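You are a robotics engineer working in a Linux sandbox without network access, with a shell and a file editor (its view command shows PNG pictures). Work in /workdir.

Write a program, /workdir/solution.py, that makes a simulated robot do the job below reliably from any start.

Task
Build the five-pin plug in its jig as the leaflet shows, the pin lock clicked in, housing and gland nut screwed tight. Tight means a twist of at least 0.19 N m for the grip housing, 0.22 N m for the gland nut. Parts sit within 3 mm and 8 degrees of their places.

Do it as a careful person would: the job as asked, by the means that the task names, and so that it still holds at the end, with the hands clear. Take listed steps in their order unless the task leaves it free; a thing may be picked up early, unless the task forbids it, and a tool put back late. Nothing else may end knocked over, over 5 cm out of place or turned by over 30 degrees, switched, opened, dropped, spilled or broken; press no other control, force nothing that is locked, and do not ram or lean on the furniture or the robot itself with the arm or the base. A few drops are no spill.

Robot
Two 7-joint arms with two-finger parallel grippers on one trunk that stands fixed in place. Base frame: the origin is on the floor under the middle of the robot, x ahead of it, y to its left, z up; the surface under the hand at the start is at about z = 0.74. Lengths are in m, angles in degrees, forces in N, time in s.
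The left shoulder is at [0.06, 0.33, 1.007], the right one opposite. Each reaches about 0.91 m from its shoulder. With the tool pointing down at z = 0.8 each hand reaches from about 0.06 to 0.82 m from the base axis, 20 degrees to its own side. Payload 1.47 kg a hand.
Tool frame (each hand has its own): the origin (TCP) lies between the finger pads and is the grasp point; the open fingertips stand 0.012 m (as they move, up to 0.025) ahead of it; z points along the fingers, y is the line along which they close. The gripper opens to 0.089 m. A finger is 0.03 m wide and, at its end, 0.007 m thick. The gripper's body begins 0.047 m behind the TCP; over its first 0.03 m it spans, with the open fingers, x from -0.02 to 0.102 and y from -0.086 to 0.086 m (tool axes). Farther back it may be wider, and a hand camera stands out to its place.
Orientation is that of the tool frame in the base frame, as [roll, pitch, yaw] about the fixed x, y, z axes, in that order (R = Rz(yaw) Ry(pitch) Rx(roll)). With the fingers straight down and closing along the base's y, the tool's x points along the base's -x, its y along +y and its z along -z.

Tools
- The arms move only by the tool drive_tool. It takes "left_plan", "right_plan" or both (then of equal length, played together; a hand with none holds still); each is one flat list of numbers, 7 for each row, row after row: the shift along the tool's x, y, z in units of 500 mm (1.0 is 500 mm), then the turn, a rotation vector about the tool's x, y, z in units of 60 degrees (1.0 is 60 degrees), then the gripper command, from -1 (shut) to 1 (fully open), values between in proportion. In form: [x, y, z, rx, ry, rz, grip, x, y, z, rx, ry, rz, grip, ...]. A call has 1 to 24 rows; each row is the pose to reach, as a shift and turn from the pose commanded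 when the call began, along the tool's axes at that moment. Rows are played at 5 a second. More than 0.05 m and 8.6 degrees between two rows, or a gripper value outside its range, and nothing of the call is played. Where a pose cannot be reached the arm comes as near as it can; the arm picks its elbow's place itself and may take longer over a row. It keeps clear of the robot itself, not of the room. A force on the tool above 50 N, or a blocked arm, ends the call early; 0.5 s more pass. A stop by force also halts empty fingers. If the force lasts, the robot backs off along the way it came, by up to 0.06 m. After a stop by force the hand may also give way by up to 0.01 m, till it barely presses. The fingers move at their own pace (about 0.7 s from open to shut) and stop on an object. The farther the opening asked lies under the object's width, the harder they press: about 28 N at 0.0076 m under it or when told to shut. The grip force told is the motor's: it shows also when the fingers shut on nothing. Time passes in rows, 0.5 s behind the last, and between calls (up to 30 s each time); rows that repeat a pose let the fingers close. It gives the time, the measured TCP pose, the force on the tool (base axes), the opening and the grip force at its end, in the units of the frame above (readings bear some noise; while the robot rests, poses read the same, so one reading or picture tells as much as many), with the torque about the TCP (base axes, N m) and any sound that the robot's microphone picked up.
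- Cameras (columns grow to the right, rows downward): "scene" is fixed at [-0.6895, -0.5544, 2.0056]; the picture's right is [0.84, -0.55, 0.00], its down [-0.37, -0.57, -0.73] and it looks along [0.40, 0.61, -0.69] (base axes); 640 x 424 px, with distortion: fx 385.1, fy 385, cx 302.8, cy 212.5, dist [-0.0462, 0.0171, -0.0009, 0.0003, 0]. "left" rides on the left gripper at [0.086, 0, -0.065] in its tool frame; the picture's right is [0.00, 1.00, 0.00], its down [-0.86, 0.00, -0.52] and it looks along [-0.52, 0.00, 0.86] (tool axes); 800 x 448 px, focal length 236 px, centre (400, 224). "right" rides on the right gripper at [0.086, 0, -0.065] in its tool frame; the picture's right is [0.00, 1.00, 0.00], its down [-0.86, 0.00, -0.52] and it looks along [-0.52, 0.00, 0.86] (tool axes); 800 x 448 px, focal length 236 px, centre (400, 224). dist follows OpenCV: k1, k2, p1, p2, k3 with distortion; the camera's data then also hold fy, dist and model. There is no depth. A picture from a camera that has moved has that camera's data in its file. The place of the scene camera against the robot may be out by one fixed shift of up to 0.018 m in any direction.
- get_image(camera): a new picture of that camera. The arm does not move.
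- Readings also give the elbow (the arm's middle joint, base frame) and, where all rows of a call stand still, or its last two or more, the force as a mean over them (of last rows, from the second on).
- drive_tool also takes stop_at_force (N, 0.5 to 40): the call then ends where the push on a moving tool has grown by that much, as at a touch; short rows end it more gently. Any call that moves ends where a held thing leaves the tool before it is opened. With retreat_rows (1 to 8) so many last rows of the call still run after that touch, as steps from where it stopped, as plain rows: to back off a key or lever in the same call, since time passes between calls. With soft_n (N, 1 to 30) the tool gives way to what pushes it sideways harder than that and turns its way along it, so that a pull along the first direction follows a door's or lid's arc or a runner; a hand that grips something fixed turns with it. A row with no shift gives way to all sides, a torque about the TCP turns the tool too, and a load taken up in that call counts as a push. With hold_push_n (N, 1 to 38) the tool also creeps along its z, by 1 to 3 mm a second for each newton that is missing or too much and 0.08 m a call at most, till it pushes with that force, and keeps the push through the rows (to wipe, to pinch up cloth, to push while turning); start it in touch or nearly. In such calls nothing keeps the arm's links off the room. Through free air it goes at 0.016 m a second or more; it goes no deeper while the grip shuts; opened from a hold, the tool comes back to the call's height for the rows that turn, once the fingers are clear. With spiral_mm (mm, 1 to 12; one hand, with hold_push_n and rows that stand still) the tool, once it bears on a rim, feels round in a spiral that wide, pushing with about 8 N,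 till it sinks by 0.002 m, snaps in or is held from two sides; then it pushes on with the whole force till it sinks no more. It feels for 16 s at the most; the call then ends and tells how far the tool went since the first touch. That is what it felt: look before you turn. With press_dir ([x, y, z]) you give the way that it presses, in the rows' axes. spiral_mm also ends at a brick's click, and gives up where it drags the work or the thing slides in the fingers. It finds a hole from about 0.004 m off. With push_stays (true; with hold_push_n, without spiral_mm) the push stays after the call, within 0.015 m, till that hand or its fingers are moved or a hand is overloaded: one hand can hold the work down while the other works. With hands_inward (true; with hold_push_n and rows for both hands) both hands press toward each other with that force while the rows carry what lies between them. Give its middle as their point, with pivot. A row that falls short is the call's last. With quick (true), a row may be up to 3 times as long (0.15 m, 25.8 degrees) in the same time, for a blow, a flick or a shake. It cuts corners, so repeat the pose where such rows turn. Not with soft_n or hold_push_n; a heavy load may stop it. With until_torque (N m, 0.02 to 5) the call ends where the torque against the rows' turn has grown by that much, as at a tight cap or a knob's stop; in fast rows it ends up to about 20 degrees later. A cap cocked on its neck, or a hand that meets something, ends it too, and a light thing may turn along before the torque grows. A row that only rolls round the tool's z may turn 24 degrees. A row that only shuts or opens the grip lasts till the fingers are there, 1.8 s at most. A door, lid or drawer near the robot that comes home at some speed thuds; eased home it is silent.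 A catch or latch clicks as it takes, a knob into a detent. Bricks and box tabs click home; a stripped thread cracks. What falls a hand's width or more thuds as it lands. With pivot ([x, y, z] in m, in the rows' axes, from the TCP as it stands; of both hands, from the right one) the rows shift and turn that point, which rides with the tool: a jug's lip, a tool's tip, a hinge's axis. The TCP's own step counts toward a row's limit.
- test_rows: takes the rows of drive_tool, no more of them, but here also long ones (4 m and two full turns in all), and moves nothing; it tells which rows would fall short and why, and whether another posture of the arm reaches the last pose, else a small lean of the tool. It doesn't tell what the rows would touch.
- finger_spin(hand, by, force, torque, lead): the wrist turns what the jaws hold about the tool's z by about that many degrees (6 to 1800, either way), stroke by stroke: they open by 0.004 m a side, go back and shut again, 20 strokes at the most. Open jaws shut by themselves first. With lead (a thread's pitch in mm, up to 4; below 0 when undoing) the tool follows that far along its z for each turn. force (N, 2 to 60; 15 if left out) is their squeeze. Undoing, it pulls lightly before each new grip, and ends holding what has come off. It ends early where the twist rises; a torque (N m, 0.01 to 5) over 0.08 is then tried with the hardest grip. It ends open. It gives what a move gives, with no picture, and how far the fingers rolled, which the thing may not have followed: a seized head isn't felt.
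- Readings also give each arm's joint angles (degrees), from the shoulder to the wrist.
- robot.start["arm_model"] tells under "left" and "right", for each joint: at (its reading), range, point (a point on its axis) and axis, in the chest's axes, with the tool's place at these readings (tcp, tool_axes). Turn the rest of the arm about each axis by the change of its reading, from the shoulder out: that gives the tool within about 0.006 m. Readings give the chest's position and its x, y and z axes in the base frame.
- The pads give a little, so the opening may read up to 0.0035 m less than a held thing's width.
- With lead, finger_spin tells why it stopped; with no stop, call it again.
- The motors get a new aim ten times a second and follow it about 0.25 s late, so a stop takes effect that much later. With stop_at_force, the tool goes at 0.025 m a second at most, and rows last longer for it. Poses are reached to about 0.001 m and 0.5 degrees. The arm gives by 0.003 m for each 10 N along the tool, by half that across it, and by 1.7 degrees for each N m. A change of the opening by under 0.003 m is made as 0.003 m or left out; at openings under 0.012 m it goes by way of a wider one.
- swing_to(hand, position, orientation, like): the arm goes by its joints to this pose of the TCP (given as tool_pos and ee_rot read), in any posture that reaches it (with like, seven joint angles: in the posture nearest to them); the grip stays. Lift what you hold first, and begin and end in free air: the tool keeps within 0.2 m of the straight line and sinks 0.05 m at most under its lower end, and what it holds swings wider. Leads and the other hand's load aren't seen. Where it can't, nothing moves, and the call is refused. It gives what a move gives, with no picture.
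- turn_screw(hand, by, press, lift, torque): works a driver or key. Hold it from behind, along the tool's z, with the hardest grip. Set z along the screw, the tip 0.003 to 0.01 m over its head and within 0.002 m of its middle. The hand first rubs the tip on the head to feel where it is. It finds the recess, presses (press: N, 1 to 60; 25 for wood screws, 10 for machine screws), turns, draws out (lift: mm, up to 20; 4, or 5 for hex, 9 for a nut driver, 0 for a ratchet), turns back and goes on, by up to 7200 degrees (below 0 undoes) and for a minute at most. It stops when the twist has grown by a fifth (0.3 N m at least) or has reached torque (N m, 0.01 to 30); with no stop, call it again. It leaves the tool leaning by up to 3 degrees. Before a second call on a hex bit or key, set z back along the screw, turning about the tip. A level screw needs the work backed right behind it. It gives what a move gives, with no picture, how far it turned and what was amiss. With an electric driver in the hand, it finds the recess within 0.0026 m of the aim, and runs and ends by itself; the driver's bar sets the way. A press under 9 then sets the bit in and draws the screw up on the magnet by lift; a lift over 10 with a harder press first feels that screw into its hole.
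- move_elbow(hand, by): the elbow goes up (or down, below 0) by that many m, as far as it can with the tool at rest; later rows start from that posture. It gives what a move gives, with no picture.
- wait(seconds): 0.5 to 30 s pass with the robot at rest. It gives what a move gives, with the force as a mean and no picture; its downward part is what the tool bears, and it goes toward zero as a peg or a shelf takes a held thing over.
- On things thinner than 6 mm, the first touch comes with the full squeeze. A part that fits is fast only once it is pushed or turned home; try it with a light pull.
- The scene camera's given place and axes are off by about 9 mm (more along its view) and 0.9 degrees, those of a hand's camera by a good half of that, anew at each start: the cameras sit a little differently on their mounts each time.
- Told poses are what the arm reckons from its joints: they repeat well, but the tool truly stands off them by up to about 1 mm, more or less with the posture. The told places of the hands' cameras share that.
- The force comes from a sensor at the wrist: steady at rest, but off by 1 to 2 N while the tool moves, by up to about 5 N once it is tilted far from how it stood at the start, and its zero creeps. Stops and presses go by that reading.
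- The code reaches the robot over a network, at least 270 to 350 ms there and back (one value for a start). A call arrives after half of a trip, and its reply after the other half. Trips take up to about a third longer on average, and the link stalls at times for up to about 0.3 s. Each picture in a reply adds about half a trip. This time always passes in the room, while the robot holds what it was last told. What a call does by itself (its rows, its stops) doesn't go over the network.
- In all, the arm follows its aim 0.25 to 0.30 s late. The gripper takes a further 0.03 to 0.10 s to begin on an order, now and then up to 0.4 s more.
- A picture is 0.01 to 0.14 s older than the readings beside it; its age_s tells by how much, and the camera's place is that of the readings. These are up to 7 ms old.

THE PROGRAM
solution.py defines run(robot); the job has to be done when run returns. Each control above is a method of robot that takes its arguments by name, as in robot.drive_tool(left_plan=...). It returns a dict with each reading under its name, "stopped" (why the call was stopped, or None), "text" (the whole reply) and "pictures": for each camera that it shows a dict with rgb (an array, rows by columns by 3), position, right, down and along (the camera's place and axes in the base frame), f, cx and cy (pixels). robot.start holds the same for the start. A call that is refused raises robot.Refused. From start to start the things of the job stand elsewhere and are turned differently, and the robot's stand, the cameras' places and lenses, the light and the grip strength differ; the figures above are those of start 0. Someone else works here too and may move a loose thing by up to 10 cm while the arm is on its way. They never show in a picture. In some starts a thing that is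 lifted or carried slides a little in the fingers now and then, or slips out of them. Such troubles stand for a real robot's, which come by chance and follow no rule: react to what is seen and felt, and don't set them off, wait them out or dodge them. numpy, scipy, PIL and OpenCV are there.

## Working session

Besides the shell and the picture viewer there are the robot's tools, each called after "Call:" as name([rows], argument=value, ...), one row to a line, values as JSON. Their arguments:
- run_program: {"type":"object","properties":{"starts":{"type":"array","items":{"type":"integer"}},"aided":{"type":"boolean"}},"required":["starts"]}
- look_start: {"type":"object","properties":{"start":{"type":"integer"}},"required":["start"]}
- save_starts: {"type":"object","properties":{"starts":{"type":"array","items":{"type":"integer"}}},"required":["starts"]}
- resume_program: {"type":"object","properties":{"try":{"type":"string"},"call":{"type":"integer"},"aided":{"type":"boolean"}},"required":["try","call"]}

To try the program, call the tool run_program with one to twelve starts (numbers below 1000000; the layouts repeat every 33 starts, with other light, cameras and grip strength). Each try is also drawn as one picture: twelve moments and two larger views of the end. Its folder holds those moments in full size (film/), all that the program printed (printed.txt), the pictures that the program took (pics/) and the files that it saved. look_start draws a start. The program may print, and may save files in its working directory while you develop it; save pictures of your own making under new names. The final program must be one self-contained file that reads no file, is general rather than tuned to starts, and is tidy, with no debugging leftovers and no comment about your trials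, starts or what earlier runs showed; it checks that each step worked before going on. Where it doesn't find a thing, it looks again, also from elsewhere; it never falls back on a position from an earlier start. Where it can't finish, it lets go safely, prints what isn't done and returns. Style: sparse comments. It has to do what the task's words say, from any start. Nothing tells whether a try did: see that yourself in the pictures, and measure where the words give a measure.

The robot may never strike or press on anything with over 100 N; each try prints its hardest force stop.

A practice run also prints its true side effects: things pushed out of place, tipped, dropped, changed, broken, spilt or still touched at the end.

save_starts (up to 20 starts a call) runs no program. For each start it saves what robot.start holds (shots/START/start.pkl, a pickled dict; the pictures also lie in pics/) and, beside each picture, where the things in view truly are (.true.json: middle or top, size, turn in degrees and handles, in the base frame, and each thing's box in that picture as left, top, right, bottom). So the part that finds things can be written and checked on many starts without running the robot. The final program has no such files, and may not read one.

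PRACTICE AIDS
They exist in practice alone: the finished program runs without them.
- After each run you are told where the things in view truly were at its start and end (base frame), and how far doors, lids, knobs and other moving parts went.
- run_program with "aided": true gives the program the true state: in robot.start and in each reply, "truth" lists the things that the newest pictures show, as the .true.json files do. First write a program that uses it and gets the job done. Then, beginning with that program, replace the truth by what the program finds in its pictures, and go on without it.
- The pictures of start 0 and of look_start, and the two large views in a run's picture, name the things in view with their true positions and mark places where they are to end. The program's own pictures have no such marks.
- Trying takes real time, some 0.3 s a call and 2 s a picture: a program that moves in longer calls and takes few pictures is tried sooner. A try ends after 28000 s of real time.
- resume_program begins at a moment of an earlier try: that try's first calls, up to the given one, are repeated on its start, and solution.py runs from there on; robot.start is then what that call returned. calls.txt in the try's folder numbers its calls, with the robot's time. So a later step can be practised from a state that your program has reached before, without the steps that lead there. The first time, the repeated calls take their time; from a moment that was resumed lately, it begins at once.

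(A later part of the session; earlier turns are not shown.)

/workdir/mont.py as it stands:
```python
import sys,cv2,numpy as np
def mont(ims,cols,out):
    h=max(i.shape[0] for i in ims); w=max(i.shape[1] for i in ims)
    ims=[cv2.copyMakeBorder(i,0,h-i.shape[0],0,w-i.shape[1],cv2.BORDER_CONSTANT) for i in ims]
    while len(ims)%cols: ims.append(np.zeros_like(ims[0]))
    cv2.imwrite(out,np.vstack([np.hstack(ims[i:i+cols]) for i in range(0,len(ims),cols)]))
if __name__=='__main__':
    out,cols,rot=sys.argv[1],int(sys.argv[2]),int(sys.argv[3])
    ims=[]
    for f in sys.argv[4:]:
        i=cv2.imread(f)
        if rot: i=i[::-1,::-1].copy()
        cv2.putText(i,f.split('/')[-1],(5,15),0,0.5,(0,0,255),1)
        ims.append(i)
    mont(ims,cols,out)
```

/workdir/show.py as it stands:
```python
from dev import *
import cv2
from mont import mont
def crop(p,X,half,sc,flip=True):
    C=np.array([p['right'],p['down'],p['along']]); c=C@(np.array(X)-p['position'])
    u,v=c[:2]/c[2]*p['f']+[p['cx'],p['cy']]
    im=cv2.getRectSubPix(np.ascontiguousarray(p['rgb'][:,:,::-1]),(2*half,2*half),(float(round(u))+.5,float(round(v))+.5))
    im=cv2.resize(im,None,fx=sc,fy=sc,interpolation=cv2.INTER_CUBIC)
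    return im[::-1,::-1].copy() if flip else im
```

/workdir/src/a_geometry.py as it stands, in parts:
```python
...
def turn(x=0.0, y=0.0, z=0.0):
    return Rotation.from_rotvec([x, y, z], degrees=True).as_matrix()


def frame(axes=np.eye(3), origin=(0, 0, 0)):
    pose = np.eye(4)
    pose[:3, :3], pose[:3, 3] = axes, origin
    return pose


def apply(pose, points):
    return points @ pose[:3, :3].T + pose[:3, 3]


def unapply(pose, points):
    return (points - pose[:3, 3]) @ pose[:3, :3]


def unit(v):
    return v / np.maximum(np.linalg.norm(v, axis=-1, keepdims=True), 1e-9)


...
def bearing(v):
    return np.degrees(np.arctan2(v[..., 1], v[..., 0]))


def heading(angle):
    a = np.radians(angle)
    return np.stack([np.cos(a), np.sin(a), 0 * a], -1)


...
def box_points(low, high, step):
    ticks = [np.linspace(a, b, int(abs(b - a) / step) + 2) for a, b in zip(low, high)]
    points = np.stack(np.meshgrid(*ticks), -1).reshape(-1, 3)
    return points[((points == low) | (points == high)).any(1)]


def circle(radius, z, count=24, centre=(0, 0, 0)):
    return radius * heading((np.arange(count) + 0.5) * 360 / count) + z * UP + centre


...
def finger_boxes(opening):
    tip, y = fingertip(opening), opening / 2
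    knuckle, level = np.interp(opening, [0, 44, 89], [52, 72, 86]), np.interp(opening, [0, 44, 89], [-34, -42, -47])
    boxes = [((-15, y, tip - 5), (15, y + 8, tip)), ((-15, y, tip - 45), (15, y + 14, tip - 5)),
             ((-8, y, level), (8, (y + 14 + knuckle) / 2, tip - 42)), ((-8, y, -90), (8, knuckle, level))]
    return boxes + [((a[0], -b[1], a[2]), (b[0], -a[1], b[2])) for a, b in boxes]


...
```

Call:
run_program(starts=[3,9,10,15,24,27,28,29], aided=true)

```text
start 3: the program ran to its end; ended at 37 s after 20 calls; force stops 0; side effects: none; picture: runs/014_start3/film.png
truly, at the start (base frame, m): front shell middle [0.812, 0.22, 0.774], turned 19.0 degrees; brass pin middle [0.7, 0.17, 0.783], turned -90.0 degrees; brass pin middle [0.7, 0.14, 0.783], turned -90.0 degrees; green-banded earth pin middle [0.7, 0.11, 0.785], turned -90.0 degrees; brass pin middle [0.7, 0.08, 0.783], turned -90.0 degrees; brass pin middle [0.7, 0.05, 0.783], turned -90.0 degrees; cord seal middle [0.602, -0.249, 0.75], turned 71.0 degrees; clamp ring middle [0.645, -0.433, 0.747], turned -166.0 degrees; pin lock middle [0.563, -0.339, 0.76], turned -101.0 degrees; grip housing middle [0.749, -0.148, 0.766], turned 69.0 degrees; gland nut middle [0.753, -0.026, 0.756], turned -18.0 degrees; leaflet middle [0.913, -0.159, 0.873], turned -91.0 degrees
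truly, at the end (base frame, m): front shell middle [0.812, 0.22, 0.774], turned 19.0 degrees; brass pin middle [0.7, 0.17, 0.783], turned -90.0 degrees; brass pin middle [0.7, 0.14, 0.783], turned -90.0 degrees; green-banded earth pin middle [0.7, 0.11, 0.785], turned -90.0 degrees; brass pin middle [0.7, 0.08, 0.783], turned -90.0 degrees; brass pin middle [0.7, 0.05, 0.783], turned -90.0 degrees; cord seal middle [0.602, -0.249, 0.75], turned 71.0 degrees; clamp ring middle [0.645, -0.433, 0.747], turned -166.0 degrees; pin lock middle [0.563, -0.339, 0.76], turned -101.0 degrees; grip housing middle [0.749, -0.148, 0.766], turned 69.0 degrees; gland nut middle [0.753, -0.026, 0.756], turned -18.0 degrees; two-way adapter middle [0.568, 0.771, 0.749], turned 10.0 degrees
.............................................................................................................................................................................................................................................................................................................................................................................................................................................................................................................................................................................................................................................................................................................................................................................................................................................................................................................................................................................................................................................................................................................................................................................................................................................................................................................................................................................................................................................................................................................................................................................................................................................................................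......................................................................................................................................................................................................................................................................................................................................................................................................................................................................................................................................................................................................................................................................................................................................................................................................................................................................................................................

start 9: the program ran to its end; ended at 37 s after 20 calls; force stops 0; side effects: none; picture: runs/014_start9/film.png
truly, at the start (base frame, m): front shell middle [0.509, 0.094, 0.774], turned -71.0 degrees; brass pin middle [0.7, 0.22, 0.783], turned -90.0 degrees; brass pin middle [0.7, 0.19, 0.783], turned -90.0 degrees; green-banded earth pin middle [0.7, 0.16, 0.785], turned -90.0 degrees; brass pin middle [0.7, 0.13, 0.783], turned -90.0 degrees; brass pin middle [0.7, 0.1, 0.783], turned -90.0 degrees; cord seal middle [0.505, -0.403, 0.75], turned -139.0 degrees; clamp ring middle [0.549, -0.23, 0.747], turned -166.0 degrees; pin lock middle [0.719, -0.319, 0.76], turned 112.0 degrees; grip housing middle [0.675, -0.46, 0.766], turned -20.0 degrees; gland nut middle [0.75, 0.017, 0.756], turned 176.0 degrees; two-way adapter middle [0.568, 0.821, 0.749], turned 10.0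 degrees; leaflet middle [0.916, -0.057, 0.873], turned -90.0 degrees
truly, at the end (base frame, m): front shell middle [0.509, 0.094, 0.774], turned -71.0 degrees; brass pin middle [0.7, 0.22, 0.783], turned -90.0 degrees; brass pin middle [0.7, 0.19, 0.783], turned -90.0 degrees; green-banded earth pin middle [0.7, 0.16, 0.785], turned -90.0 degrees; brass pin middle [0.7, 0.13, 0.783], turned -90.0 degrees; brass pin middle [0.7, 0.1, 0.783], turned -90.0 degrees; cord seal middle [0.505, -0.403, 0.75], turned -139.0 degrees; clamp ring middle [0.549, -0.23, 0.747], turned -166.0 degrees; pin lock middle [0.719, -0.319, 0.76], turned 112.0 degrees; grip housing middle [0.675, -0.46, 0.766], turned -20.0 degrees; gland nut middle [0.75, 0.017, 0.756], turned 176.0 degrees; two-way adapter middle [0.568, 0.821, 0.749], turned 10.0 degrees; scrap tray middle [0.64, -0.73, 0.755], turned -90.0 degrees
..........................................................................................................................................................................................................................................................................................................................................................................................................................................................................................................................................................................................................................................................................................................................................................................................................................................................................................................................................................................................................................................................................................................................................................................................................................................................................................................................................................................................................................................................................................................................................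.........................................................................................................................................................................................................................................................................................................................................................................................................................................................................................................................................................................................................................................................................................................................................................................................................................................................................................................................................................................................................................................................

start 10: the program ran to its end; ended at 38 s after 20 calls; force stops 0; side effects: none; picture: runs/014_start10/film.png
truly, at the start (base frame, m): front shell middle [0.499, 0.043, 0.774], turned 80.0 degrees; brass pin middle [0.7, 0.27, 0.783], turned -90.0 degrees; brass pin middle [0.7, 0.24, 0.783], turned -90.0 degrees; green-banded earth pin middle [0.7, 0.21, 0.785], turned -90.0 degrees; brass pin middle [0.7, 0.18, 0.783], turned -90.0 degrees; brass pin middle [0.7, 0.15, 0.783], turned -90.0 degrees; cord seal middle [0.734, -0.269, 0.75], turned 79.0 degrees; clamp ring middle [0.609, -0.22, 0.747], turned -92.0 degrees; pin lock middle [0.731, 0.047, 0.76], turned -5.0 degrees; grip housing middle [0.844, -0.336, 0.766], turned -164.0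 degrees; gland nut middle [0.653, -0.122, 0.756], turned -3.0 degrees
truly, at the end (base frame, m): front shell middle [0.499, 0.043, 0.774], turned 80.0 degrees; brass pin middle [0.7, 0.27, 0.783], turned -90.0 degrees; brass pin middle [0.7, 0.24, 0.783], turned -90.0 degrees; green-banded earth pin middle [0.7, 0.21, 0.785], turned -90.0 degrees; brass pin middle [0.7, 0.18, 0.783], turned -90.0 degrees; brass pin middle [0.7, 0.15, 0.783], turned -90.0 degrees; cord seal middle [0.734, -0.269, 0.75], turned 79.0 degrees; clamp ring middle [0.609, -0.22, 0.747], turned -92.0 degrees; pin lock middle [0.731, 0.047, 0.76], turned -5.0 degrees; grip housing middle [0.844, -0.336, 0.766], turned -164.0 degrees; gland nut middle [0.653, -0.122, 0.756], turned -3.0 degrees; scrap tray middle [0.64, -0.68, 0.755], turned -90.0 degrees
..............................................................................................................................................................................................................................................................................................................................................................................................................................................................................................................................................................................................................................................................................................................................................................................................................................................................................................................................................................................................................................................................................................................................................................................................................................................................................................................................................................................................................................................................................................................................................................................................................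.....................................................................................................................................................................................................................................................................................................................................................................................................................................................................................................................................................................................................................................................................................................................................................................................................................................................................................................................................................................................

start 15: the program ran to its end; ended at 37 s after 20 calls; force stops 0; side effects: none; picture: runs/014_start15/film.png
truly, at the start (base frame, m): front shell middle [0.523, 0.015, 0.774], turned -103.0 degrees; brass pin middle [0.75, 0.27, 0.783], turned -90.0 degrees; brass pin middle [0.75, 0.24, 0.783], turned -90.0 degrees; green-banded earth pin middle [0.75, 0.21, 0.785], turned -90.0 degrees; brass pin middle [0.75, 0.18, 0.783], turned -90.0 degrees; brass pin middle [0.75, 0.15, 0.783], turned -90.0 degrees; cord seal middle [0.682, 0.109, 0.75], turned -45.0 degrees; clamp ring middle [0.629, -0.091, 0.747], turned -14.0 degrees; pin lock middle [0.606, -0.242, 0.76], turned -114.0 degrees; grip housing middle [0.78, 0.047, 0.766], turned 71.0 degrees; gland nut middle [0.696, -0.348, 0.756], turned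 -172.0 degrees
truly, at the end (base frame, m): front shell middle [0.523, 0.015, 0.774], turned -103.0 degrees; brass pin middle [0.75, 0.27, 0.783], turned -90.0 degrees; brass pin middle [0.75, 0.24, 0.783], turned -90.0 degrees; green-banded earth pin middle [0.75, 0.21, 0.785], turned -90.0 degrees; brass pin middle [0.75, 0.18, 0.783], turned -90.0 degrees; brass pin middle [0.75, 0.15, 0.783], turned -90.0 degrees; cord seal middle [0.682, 0.109, 0.75], turned -45.0 degrees; clamp ring middle [0.629, -0.091, 0.747], turned -14.0 degrees; pin lock middle [0.606, -0.242, 0.76], turned -114.0 degrees; grip housing middle [0.78, 0.047, 0.766], turned 71.0 degrees; gland nut middle [0.696, -0.348, 0.756], turned -172.0 degrees
..........................................................................................................................................................................................................................................................................................................................................................................................................................................................................................................................................................................................................................................................................................................................................................................................................................................................................................................................................................................................................................................................................................................................................................................................................................................................................................................................................................................................................................................................................................................................................................................................................................................................................................................................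.........................................................................................................................................................................................................................................................................................................................................................................................................................................................................................................................................................................................................................................................................................................................................................................................................................................................................

start 24: the program ran to its end; ended at 38 s after 20 calls; force stops 0; side effects: none; picture: runs/014_start24/film.png
truly, at the start (base frame, m): front shell middle [0.672, 0.441, 0.774], turned -5.0 degrees; brass pin middle [0.75, 0.32, 0.783], turned -90.0 degrees; brass pin middle [0.75, 0.29, 0.783], turned -90.0 degrees; green-banded earth pin middle [0.75, 0.26, 0.785], turned -90.0 degrees; brass pin middle [0.75, 0.23, 0.783], turned -90.0 degrees; brass pin middle [0.75, 0.2, 0.783], turned -90.0 degrees; cord seal middle [0.684, -0.157, 0.75], turned 44.0 degrees; clamp ring middle [0.787, -0.155, 0.747], turned -114.0 degrees; pin lock middle [0.563, -0.094, 0.76], turned 134.0 degrees; grip housing middle [0.779, -0.053, 0.766], turned -108.0 degrees; gland nut middle [0.508, 0.025, 0.756], turned -88.0 degrees
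truly, at the end (base frame, m): front shell middle [0.672, 0.441, 0.774], turned -5.0 degrees; brass pin middle [0.75, 0.32, 0.783], turned -90.0 degrees; brass pin middle [0.75, 0.29, 0.783], turned -90.0 degrees; green-banded earth pin middle [0.75, 0.26, 0.785], turned -90.0 degrees; brass pin middle [0.75, 0.23, 0.783], turned -90.0 degrees; brass pin middle [0.75, 0.2, 0.783], turned -90.0 degrees; cord seal middle [0.684, -0.157, 0.75], turned 44.0 degrees; clamp ring middle [0.787, -0.155, 0.747], turned -114.0 degrees; pin lock middle [0.563, -0.094, 0.76], turned 134.0 degrees; grip housing middle [0.779, -0.053, 0.766], turned -108.0 degrees; gland nut middle [0.508, 0.025, 0.756], turned -88.0 degrees; scrap tray middle [0.69, -0.63, 0.755], turned -90.0 degrees
.............................................................................................................................................................................................................................................................................................................................................................................................................................................................................................................................................................................................................................................................................................................................................................................................................................................................................................................................................................................................................................................................................................................................................................................................................................................................................................................................................................................................................................................................................................................................................................................................................................................................................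......................................................................................................................................................................................................................................................................................................................................................................................................................................................................................................................................................................................................................................................................................................................................................................................................................................................................................................................

start 27: the program ran to its end; ended at 37 s after 20 calls; force stops 0; side effects: none; picture: runs/014_start27/film.png
truly, at the start (base frame, m): front shell middle [0.744, 0.468, 0.774], turned -151.0 degrees; brass pin middle [0.7, 0.37, 0.783], turned -90.0 degrees; brass pin middle [0.7, 0.34, 0.783], turned -90.0 degrees; green-banded earth pin middle [0.7, 0.31, 0.785], turned -90.0 degrees; brass pin middle [0.7, 0.28, 0.783], turned -90.0 degrees; brass pin middle [0.7, 0.25, 0.783], turned -90.0 degrees; cord seal middle [0.74, -0.18, 0.75], turned -5.0 degrees; clamp ring middle [0.748, 0.027, 0.747], turned 29.0 degrees; pin lock middle [0.751, 0.126, 0.76], turned 15.0 degrees; grip housing middle [0.631, -0.109, 0.766], turned 132.0 degrees; gland nut middle [0.492, -0.199, 0.756], turned 157.0 degrees
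truly, at the end (base frame, m): front shell middle [0.744, 0.468, 0.774], turned -151.0 degrees; brass pin middle [0.7, 0.37, 0.783], turned -90.0 degrees; brass pin middle [0.7, 0.34, 0.783], turned -90.0 degrees; green-banded earth pin middle [0.7, 0.31, 0.785], turned -90.0 degrees; brass pin middle [0.7, 0.28, 0.783], turned -90.0 degrees; brass pin middle [0.7, 0.25, 0.783], turned -90.0 degrees; cord seal middle [0.74, -0.18, 0.75], turned -5.0 degrees; clamp ring middle [0.748, 0.027, 0.747], turned 29.0 degrees; pin lock middle [0.751, 0.126, 0.76], turned 15.0 degrees; grip housing middle [0.631, -0.109, 0.766], turned 132.0 degrees; gland nut middle [0.492, -0.199, 0.756], turned 157.0 degrees; scrap tray middle [0.64, -0.58, 0.755], turned -90.0 degrees; wheel guard middle [0.63, -0.84, 0.864], turned -90.0 degrees
.......................................................................................................................................................................................................................................................................................................................................................................................................................................................................................................................................................................................................................................................................................................................................................................................................................................................................................................................................................................................................................................................................................................................................................................................................................................................................................................................................................................................................................................................................................................................................................................................................................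............................................................................................................................................................................................................................................................................................................................................................................................................................................................................................................................................................................................................................................................................................................................................................................................................................................................................................................................................................................

start 28: the program ran to its end; ended at 37 s after 20 calls; force stops 0; side effects: none; picture: runs/014_start28/film.png
truly, at the start (base frame, m): front shell middle [0.854, 0.293, 0.774], turned 58.0 degrees; brass pin middle [0.75, 0.27, 0.783], turned -90.0 degrees; brass pin middle [0.75, 0.24, 0.783], turned -90.0 degrees; green-banded earth pin middle [0.75, 0.21, 0.785], turned -90.0 degrees; brass pin middle [0.75, 0.18, 0.783], turned -90.0 degrees; brass pin middle [0.75, 0.15, 0.783], turned -90.0 degrees; cord seal middle [0.58, 0.012, 0.75], turned 17.0 degrees; clamp ring middle [0.763, -0.1, 0.747], turned -63.0 degrees; pin lock middle [0.703, -0.215, 0.76], turned -172.0 degrees; grip housing middle [0.479, -0.288, 0.766], turned 47.0 degrees; gland nut middle [0.572, 0.075, 0.756], turned -131.0 degrees
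truly, at the end (base frame, m): front shell middle [0.854, 0.293, 0.774], turned 58.0 degrees; brass pin middle [0.75, 0.27, 0.783], turned -90.0 degrees; brass pin middle [0.75, 0.24, 0.783], turned -90.0 degrees; green-banded earth pin middle [0.75, 0.21, 0.785], turned -90.0 degrees; brass pin middle [0.75, 0.18, 0.783], turned -90.0 degrees; brass pin middle [0.75, 0.15, 0.783], turned -90.0 degrees; cord seal middle [0.58, 0.012, 0.75], turned 17.0 degrees; clamp ring middle [0.763, -0.1, 0.747], turned -63.0 degrees; pin lock middle [0.703, -0.215, 0.76], turned -172.0 degrees; grip housing middle [0.479, -0.288, 0.766], turned 47.0 degrees; gland nut middle [0.572, 0.075, 0.756], turned -131.0 degrees
...............................................................................................................................................................................................................................................................................................................................................................................................................................................................................................................................................................................................................................................................................................................................................................................................................................................................................................................................................................................................................................................................................................................................................................................................................................................................................................................................................................................................................................................................................................................................................................................................................................................................................................................................................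....................................................................................................................................................................................................................................................................................................................................................................................................................................................................................................................................................................................................................................................................................................................................................................................................................................................

start 29: the program ran to its end; ended at 37 s after 20 calls; force stops 0; side effects: none; picture: runs/014_start29/film.png
truly, at the start (base frame, m): front shell middle [0.627, 0.245, 0.774], turned -59.0 degrees; brass pin middle [0.7, 0.22, 0.783], turned -90.0 degrees; brass pin middle [0.7, 0.19, 0.783], turned -90.0 degrees; green-banded earth pin middle [0.7, 0.16, 0.785], turned -90.0 degrees; brass pin middle [0.7, 0.13, 0.783], turned -90.0 degrees; brass pin middle [0.7, 0.1, 0.783], turned -90.0 degrees; cord seal middle [0.759, -0.247, 0.75], turned -173.0 degrees; clamp ring middle [0.649, -0.285, 0.747], turned 75.0 degrees; pin lock middle [0.735, -0.157, 0.76], turned 100.0 degrees; grip housing middle [0.726, -0.458, 0.766], turned -4.0 degrees; gland nut middle [0.612, -0.418, 0.756], turned 75.0 degrees; two-way adapter middle [0.568, 0.821, 0.749], turned 10.0 degrees
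truly, at the end (base frame, m): front shell middle [0.627, 0.245, 0.774], turned -59.0 degrees; brass pin middle [0.7, 0.22, 0.783], turned -90.0 degrees; brass pin middle [0.7, 0.19, 0.783], turned -90.0 degrees; green-banded earth pin middle [0.7, 0.16, 0.785], turned -90.0 degrees; brass pin middle [0.7, 0.13, 0.783], turned -90.0 degrees; brass pin middle [0.7, 0.1, 0.783], turned -90.0 degrees; cord seal middle [0.759, -0.247, 0.75], turned -173.0 degrees; clamp ring middle [0.649, -0.285, 0.747], turned 75.0 degrees; pin lock middle [0.735, -0.157, 0.76], turned 100.0 degrees; grip housing middle [0.726, -0.458, 0.766], turned -4.0 degrees; gland nut middle [0.612, -0.418, 0.756], turned 75.0 degrees; two-way adapter middle [0.568, 0.821, 0.749], turned 10.0 degrees; scrap tray middle [0.64, -0.73, 0.755], turned -90.0 degrees
................................................................................................................................................................................................................................................................................................................................................................................................................................................................................................................................................................................................................................................................................................................................................................................................................................................................................................................................................................................................................................................................................................................................................................................................................................................................................................................................................................................................................................................................................................................................................................................................................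...................................................................................................................................................................................................................................................................................................................................................................................................................................................................................................................................................................................................................................................................................................................................................................................................................................................................................................................................................................................
```

```bash
cd /workdir; python - <<'EOF'
from show import *
ims=[]
for k,i in ((3,2),(9,5),(10,5),(15,2),(24,6),(27,2),(28,2),(29,5)):
    L=pickle.load(open(f'runs/014_start{k}/log.pkl','rb'))['log']
    ims.append(L[i]['pic']['rgb'][:330,:,::-1])
mont(ims,2,'v/m.png')
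EOF
```

```text
(no output)
```

View /workdir/v/m.png

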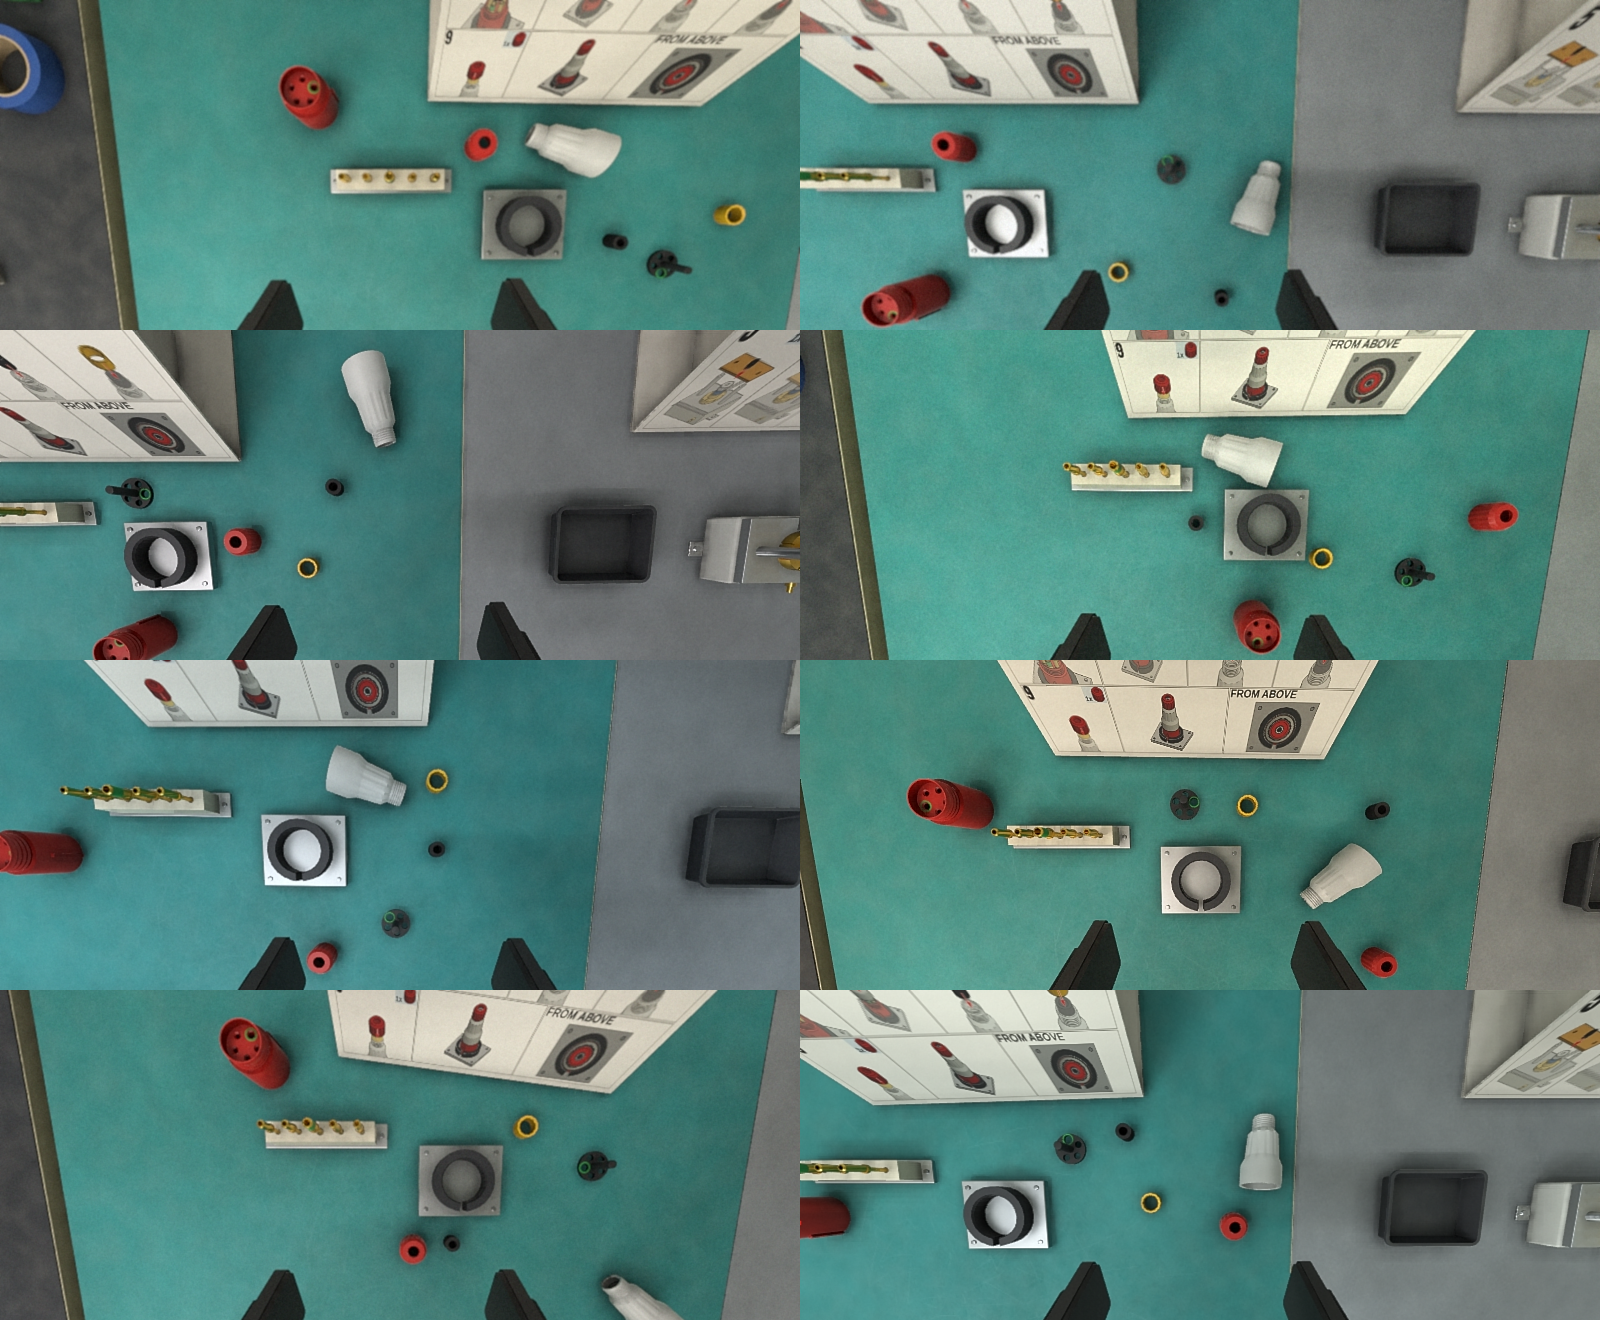

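```bash
cd /workdir/src; cat > b_shapes.py <<'EOF'


# ---------------------------------------------------------------- the things

class Shape:
    """A turned body: (radius, height) outlines, further visible circles and lines, and how it is gripped.

    rests: tilts at which it can lie; zone: the heights between which the pads take it;
    low: how near the foot the fingers may come; width: its diameter there.
    """

    def __init__(self, name, colour, outer, inner=(), holes=(), lines=(), rests=(0,), zone=(0, 0), low=0, width=0):
        self.name, self.colour, self.rests, self.zone, self.low, self.width = name, colour, rests, zone, low, width
        self.outer, self.inner = np.array(outer, float), np.array(inner, float).reshape(-1, 2)
        self.holes, self.lines = holes, lines
        self.radius, self.height = self.outer.max(0)
        self.middle = UP * self.height / 2
        self.rings = np.array([circle(r, z) for r, z in self.outer])
        heights = np.r_[self.outer[:, 1], np.arange(5, self.height, 9)]
        self.skin = np.vstack([circle(self.radius_at(z), z, 14) for z in heights])

    def radius_at(self, z):
        return np.interp(z, self.outer[:, 1] + 1e-3 * np.arange(len(self.outer)), self.outer[:, 0])

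    def distance(self, points):
        r, z = np.hypot(points[..., 0], points[..., 1]), points[..., 2]
        best = np.full(r.shape, np.inf)
        for (r0, z0), (r1, z1) in zip(self.outer, self.outer[1:]):
            if z1 > z0:
                out, over = r - np.interp(z, [z0, z1], [r0, r1]), np.maximum(z0 - z, z - z1)
                gap = np.hypot(np.maximum(out, 0), np.maximum(over, 0)) + np.minimum(np.maximum(out, over), 0)
                best = np.minimum(best, gap)
        return best

    def contains(self, points):
        r, z = np.hypot(points[..., 0], points[..., 1]), points[..., 2]
        bore = np.interp(z, self.inner[:, 1], self.inner[:, 0], 0, 0) if len(self.inner) else 0
        return (z > 0.05) & (z < self.height - 0.05) & (r < self.radius_at(z) - 0.1) & (r > bore + 0.1)

    def resting(self, middle, tilt=0.0, toward=0.0):
        axes = turn(z=toward) @ turn(y=tilt)
        origin = np.r_[middle[:2], 0] - axes @ self.middle
        origin[2] = TABLE - (self.outer[:, 1] * axes[2, 2] - self.outer[:, 0] * abs(np.sin(np.radians(tilt)))).min()
        return frame(axes, origin)

    def edges(self, eye, keyed):
        """Points and directions of the edges that show from eye."""
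        rims = [(r, z, np.zeros(3)) for r, z in np.vstack([self.outer, self.inner])] + list(self.holes if keyed else ())
        points, along = [], []
        for r, z, centre in rims:
            ring = circle(1, 0, int(np.clip(2.5 * r, 14, 60)))
            points.append(centre + r * ring + z * UP)
            along.append(np.cross(UP, ring))
        lines = list(self.lines if keyed else ())
        for (r0, z0), (r1, z1) in zip(self.outer, self.outer[1:]):
            if z1 - z0 > 4:
                cosine = (r0 + (r1 - r0) * (eye[2] - z0) / (z1 - z0)) / max(np.hypot(*eye[:2]), 1e-6)
                for sign in (-1, 1) if abs(cosine) < 1 else ():
                    out = heading(bearing(eye) + sign * np.degrees(np.arccos(cosine)))
                    lines.append((r0 * out + z0 * UP, r1 * out + z1 * UP))
        for a, b in lines:
            run = np.linspace(a, b, int(np.linalg.norm(np.subtract(a, b)) / 3) + 3)[1:-1]
            points.append(run)
            along.append(np.tile(unit(np.subtract(b, a)), (len(run), 1)))
        points, along = np.vstack(points), np.vstack(along)
        rays = points[:, None] + unit(eye - points)[:, None] * np.geomspace(1.2, 110, 45)[:, None]
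        shown = ~self.contains(rays).any(1)
        return points[shown], along[shown]


def rectangle(x, y, z):
    corners = [np.array(c, float) for c in ((x, y, z), (-x, y, z), (-x, -y, z), (x, -y, z))]
    return list(zip(corners, corners[1:] + corners[:1]))


PIN_CIRCLE = 15 * heading(72.0 * np.arange(5))
JIG = Shape('jig', 'dark', [(45.5, 12), (45.5, 34)], [(32.3, 12), (32.3, 32.5), (33.8, 34)], lines=rectangle(55, 65, 12))
SHELL = Shape('front shell', 'red', [(31.5, 0), (31.5, 50), (26.3, 50), (26.3, 68)], [(24, 58), (24, 68)],
              holes=[(4.7, 58, c) for c in PIN_CIRCLE[1:]] + [(5.3, 58, PIN_CIRCLE[0]), (8, 58, PIN_CIRCLE[0])],
              rests=(0, 90, 180), zone=(32, 50), low=31, width=63)
EARTH = Shape('earth pin', 'brass', [(3.5, 0), (3.5, 55), (7.5, 55), (7.5, 57.5), (6, 57.5), (6, 79)], [(4, 62), (4, 79)],
              rests=(86,), zone=(64, 79), low=48, width=12)
PIN = Shape('brass pin', 'brass', [(2.5, 0), (2.5, 50), (6.25, 50), (6.25, 52.5), (5, 52.5), (5, 74)], [(2.7, 60), (2.7, 74)],
            rests=(86,), zone=(59, 74), low=44, width=10)
LOCK = Shape('pin lock', 'dark', [(23.8, 0), (23.8, 5), (6, 5), (6, 39)],
             holes=[(5.2, 5, c) for c in PIN_CIRCLE[1:]] + [(6.4, 5, PIN_CIRCLE[0]), (8.6, 5, PIN_CIRCLE[0])],
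             rests=(0, 117.6), zone=(24, 39), low=23, width=12)
HOUSING = Shape('grip housing', 'white', [(30.6, 0), (30.6, 30), (25.1, 42), (22.7, 78), (16.4, 85.4), (16.4, 105)],
                [(27.7, 0), (27.7, 20), (12.7, 85), (12.7, 105)], rests=(99.4, 0, 180), zone=(52, 78), low=30, width=48.5)
SEAL = Shape('cord seal', 'dark', [(12, 0), (12, 20.5)], [(6.3, 0), (6.3, 20.5)], rests=(0, 90), zone=(11.5, 20.5), low=10.5, width=24)
RING = Shape('clamp ring', 'brass', [(15.6, 0), (15.6, 14)], [(12.3, 0), (12.3, 14)], rests=(0, 90), zone=(3, 14), low=2, width=31)
NUT = Shape('gland nut', 'red', [(21, 0), (21, 26.5), (17, 32)], [(17, 0), (17, 26), (9.25, 28), (9.25, 32)],
            rests=(0, 90, 180), zone=(4, 26), low=3, width=42.5)
LOOSE = (SHELL, LOCK, HOUSING, SEAL, RING, NUT)
EOF
cat > c_vision.py <<'EOF'


# ---------------------------------------------------------------- seeing

class View:
    """A hand camera's picture, with its colours scaled to the teal of the bench."""

    def __init__(self, arm, picture, tool, opening):
        self.arm, self.tool, self.opening = arm, tool, opening
        self.focal, self.centre = picture['f'], np.array([picture['cx'], picture['cy']]) - 0.5
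        image = cv2.GaussianBlur(np.asarray(picture['rgb'], np.float32), (0, 0), 0.6) + 1
        r, g, b = image.transpose(2, 0, 1)
        teal = (g > 1.4 * r) & (b > 1.25 * r) & (b > 0.75 * g) & (b < 1.35 * g) & (g > 50)
        if teal.sum() > 5000:
            arm.gain = np.float32([60, 135, 130]) / np.median(image[teal], axis=0)
        self.image = image * arm.gain
        r, g, b = self.image.transpose(2, 0, 1)
        teal = (r < 0.6 * g) & (b > 0.78 * g)
        red = (r > 1.3 * g) & (b > 0.62 * g)
        brass = (b < 0.72 * g) & ~red
        plain = ~(teal | red | brass)
        self.free = self.past_hand()
        self.masks = {'teal': teal, 'red': red, 'brass': brass, 'white': plain & (g > 112), 'plain': plain,
                      'dark': (plain & (g < 95) & (r < 1.1 * g)) | (g < 42) & ~red}
        self.solids = {}

    @property
    def camera(self):
        return self.tool @ self.arm.mount

    def project(self, points):
        q = unapply(self.camera, points)
        return q[..., :2] / np.maximum(q[..., 2:], 5) * self.focal + self.centre

    def on_level(self, pixels, z):
        camera = self.camera
        flat = (np.asarray(pixels, float) - self.centre) / self.focal
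        rays = np.concatenate([flat, np.ones_like(flat[..., :1])], -1) @ camera[:3, :3].T
        return camera[:3, 3] + rays * (z - camera[2, 3]) / np.minimum(rays[..., 2:], -0.05)

    def past_hand(self):
        hand = np.zeros(self.image.shape[:2], np.uint8)
        for low, high in finger_boxes(self.opening) + HAND_BOXES[:1]:
            corners = self.project(apply(self.tool, box_points(np.add(low, -3), np.add(high, 3), 500)))
            cv2.fillConvexPoly(hand, cv2.convexHull(corners.astype(np.int32)), 1)
        return hand == 0

    def sample(self, mask, pixels):
        u, v = np.round(pixels).astype(int).T
        inside = (u >= 0) & (u < mask.shape[1]) & (v >= 0) & (v < mask.shape[0])
        return mask[np.clip(v, 0, mask.shape[0] - 1), np.clip(u, 0, mask.shape[1] - 1)] & inside

    def solid(self, colour):
        """The patches of a colour, with their holes filled, and their outlines."""
        if colour not in self.solids:
            mask = cv2.morphologyEx((self.masks[colour] & self.free).astype(np.uint8), cv2.MORPH_CLOSE, np.ones((3, 3)))
            mask = cv2.morphologyEx(mask, cv2.MORPH_OPEN, np.ones((2, 2) if colour == 'brass' else (3, 3)), anchor=(-1, -1))
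            outlines = cv2.findContours(mask, cv2.RETR_EXTERNAL, cv2.CHAIN_APPROX_NONE)[0]
            cv2.drawContours(mask, outlines, -1, 1, -1)
            self.solids[colour] = mask > 0, outlines
        return self.solids[colour]

    def silhouette(self, shape, pose):
        rings = self.project(apply(pose, shape.rings))
        corner = np.floor(rings.min((0, 1))).astype(int) - 8
        size = np.ceil(rings.max((0, 1))).astype(int) + 9 - corner
        middle = corner + size / 2
        if size.max() > 420 or not (0 < middle[0] < self.free.shape[1] and 0 < middle[1] < self.free.shape[0]):
            return None, None
        patch = np.zeros(size[::-1], np.uint8)
        rings = np.round((rings - corner) * 8).astype(np.int32)
        for i in range(len(rings) - 1):
            cv2.fillConvexPoly(patch, cv2.convexHull(rings[i:i + 2].reshape(-1, 2)), 1, shift=3)
        return patch, corner

    def overlap(self, shape, pose):
        """How well the outline meets a patch of the part's colour (0 to 1), or None if it is out of sight."""
        patch, corner = self.silhouette(shape, pose)
        if patch is None:
            return None
        free, mask = (window(m, corner, patch.shape) for m in (self.free, self.solid(shape.colour)[0]))
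        body, near = (patch > 0) & free, cv2.dilate(patch, np.ones((13, 13))) > 0
        if body.sum() < 0.75 * patch.sum():
            return None
        return (body & mask).sum() / (body | (mask & near)).sum()

    def guesses(self, shape):
        """A resting pose for every patch that could be this part."""
        found = []
        for outline in self.solid(shape.colour)[1]:
            moments = cv2.moments(outline)
            area = moments['m00']
            if area < 25:
                continue
            centre = np.array([moments['m10'], moments['m01']]) / area
            for tilt in shape.rests:
                level = apply(shape.resting([0, 0], tilt), shape.middle)[2]
                spot = self.on_level(centre, level)
                patch, _ = self.silhouette(shape, shape.resting(spot, tilt))
                if patch is None or not on_bench(spot) or not 0.35 < area / patch.sum() < 2.2:
                    continue

                def match(toward):
                    pose = shape.resting(spot, tilt, toward)
                    patch, corner = self.silhouette(shape, pose)
                    if patch is not None:
                        drawn = np.argwhere(patch).mean(0)[::-1] + corner
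                        pose[:3, 3] += spot - self.on_level(drawn, level)
                    return self.overlap(shape, pose) or 0, toward, pose

                best = max(map(match, range(0, 360, 20) if tilt % 180 else [0]), key=lambda m: m[0])
                if tilt % 180 and best[0] > 0.3:
                    best = max(map(match, best[1] + np.arange(-12, 13, 4)), key=lambda m: m[0])
                if best[0] > 0.4:
                    found.append(best[2])
        return found


def window(mask, corner, size):
    out = np.zeros(size, bool)
    (u, v), (u0, v0) = corner, np.maximum(corner, 0)
    part = mask[v0:v + size[0], u0:u + size[1]]
    out[v0 - v:v0 - v + part.shape[0], u0 - u:u0 - u + part.shape[1]] = part
    return out


def on_bench(point):
    return 220 < point[0] < 1000 and abs(point[1]) < 750
EOF
cat > /workdir/lab.py <<'EOF'
import sys,glob,pickle,types,json,time
sys.path.insert(0,'/workdir')
src=''.join(open(f).read() for f in sorted(glob.glob('/workdir/src/[a-z]_*.py')))
open('/tmp/core_all.py','w').write(src)
exec(compile(src,'/tmp/core_all.py','exec'))
from mont import mont
np.set_printoptions(precision=2,suppress=True,linewidth=200)
CN=Rotation.from_matrix(np.array([[0,1,0],[-0.8558,0,-0.5173],[-0.5173,0,0.8558]]).T).as_matrix()
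M0=frame(CN,[86,0,-64.1])
NAMES={'front shell':SHELL,'pin lock':LOCK,'grip housing':HOUSING,'cord seal':SEAL,'clamp ring':RING,'gland nut':NUT,'brass pin':PIN,'green-banded earth pin':EARTH}
def true_pose(t):
    s=NAMES[t['name']]; c=np.array(t['centre'])*1e3
    R=turn(z=t['yaw'])@turn(y=t['tilt']) if t['tilt']>20 else turn(z=t['yaw']-90)
    if s is SHELL and t['tilt']<20: c=c-2*R[:,0]
    return frame(R,c-R@s.middle)
def load(path):
    D=pickle.load(open(path+'/log.pkl','rb'))
    arms={h:types.SimpleNamespace(mount=M0.copy(),gain=np.ones(3,np.float32),side=h) for h in('left','right')}
    V=[]
    for e in D['log']:
        p=e['pic']; h=e['side']
        C=Rotation.from_matrix(np.array([p['right'],p['down'],p['along']]).T).as_matrix()
        tool=frame(C,np.array(p['position'])*1e3)@np.linalg.inv(M0)
        v=View(arms[h],p,tool,e['state'][h+'_width']*1e3); v.tag=e['tag']; v.truth=e['truth']; v.rgb=p['rgb']; v.state=e['state']; V.append(v)
    return V
def truths(V):
    T={}
    for v in V:
        for t in v.truth or []:
            if t['name']!='brass pin': T[t['name']]=t
    return T
def labels(v):
    im=np.full(v.rgb.shape,90,np.uint8)
    for k,c in (('teal',(110,110,0)),('white',(255,255,255)),('dark',(0,0,0)),('red',(0,0,255)),('brass',(0,220,255))): im[v.masks[k]]=c
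    im[~v.free]=im[~v.free]//2+np.uint8([100,0,100])
    return im
EOF
cd /workdir; python - <<'EOF'
from lab import *
ims=[]
for k,i in ((3,2),(9,5),(10,5),(15,2),(24,6),(27,2),(28,2),(29,5)):
    V=load(f'runs/014_start{k}')
    ims.append(labels(V[i])[:380])
mont(ims,2,'v/m.png')
EOF
```

```text
(no output)
```

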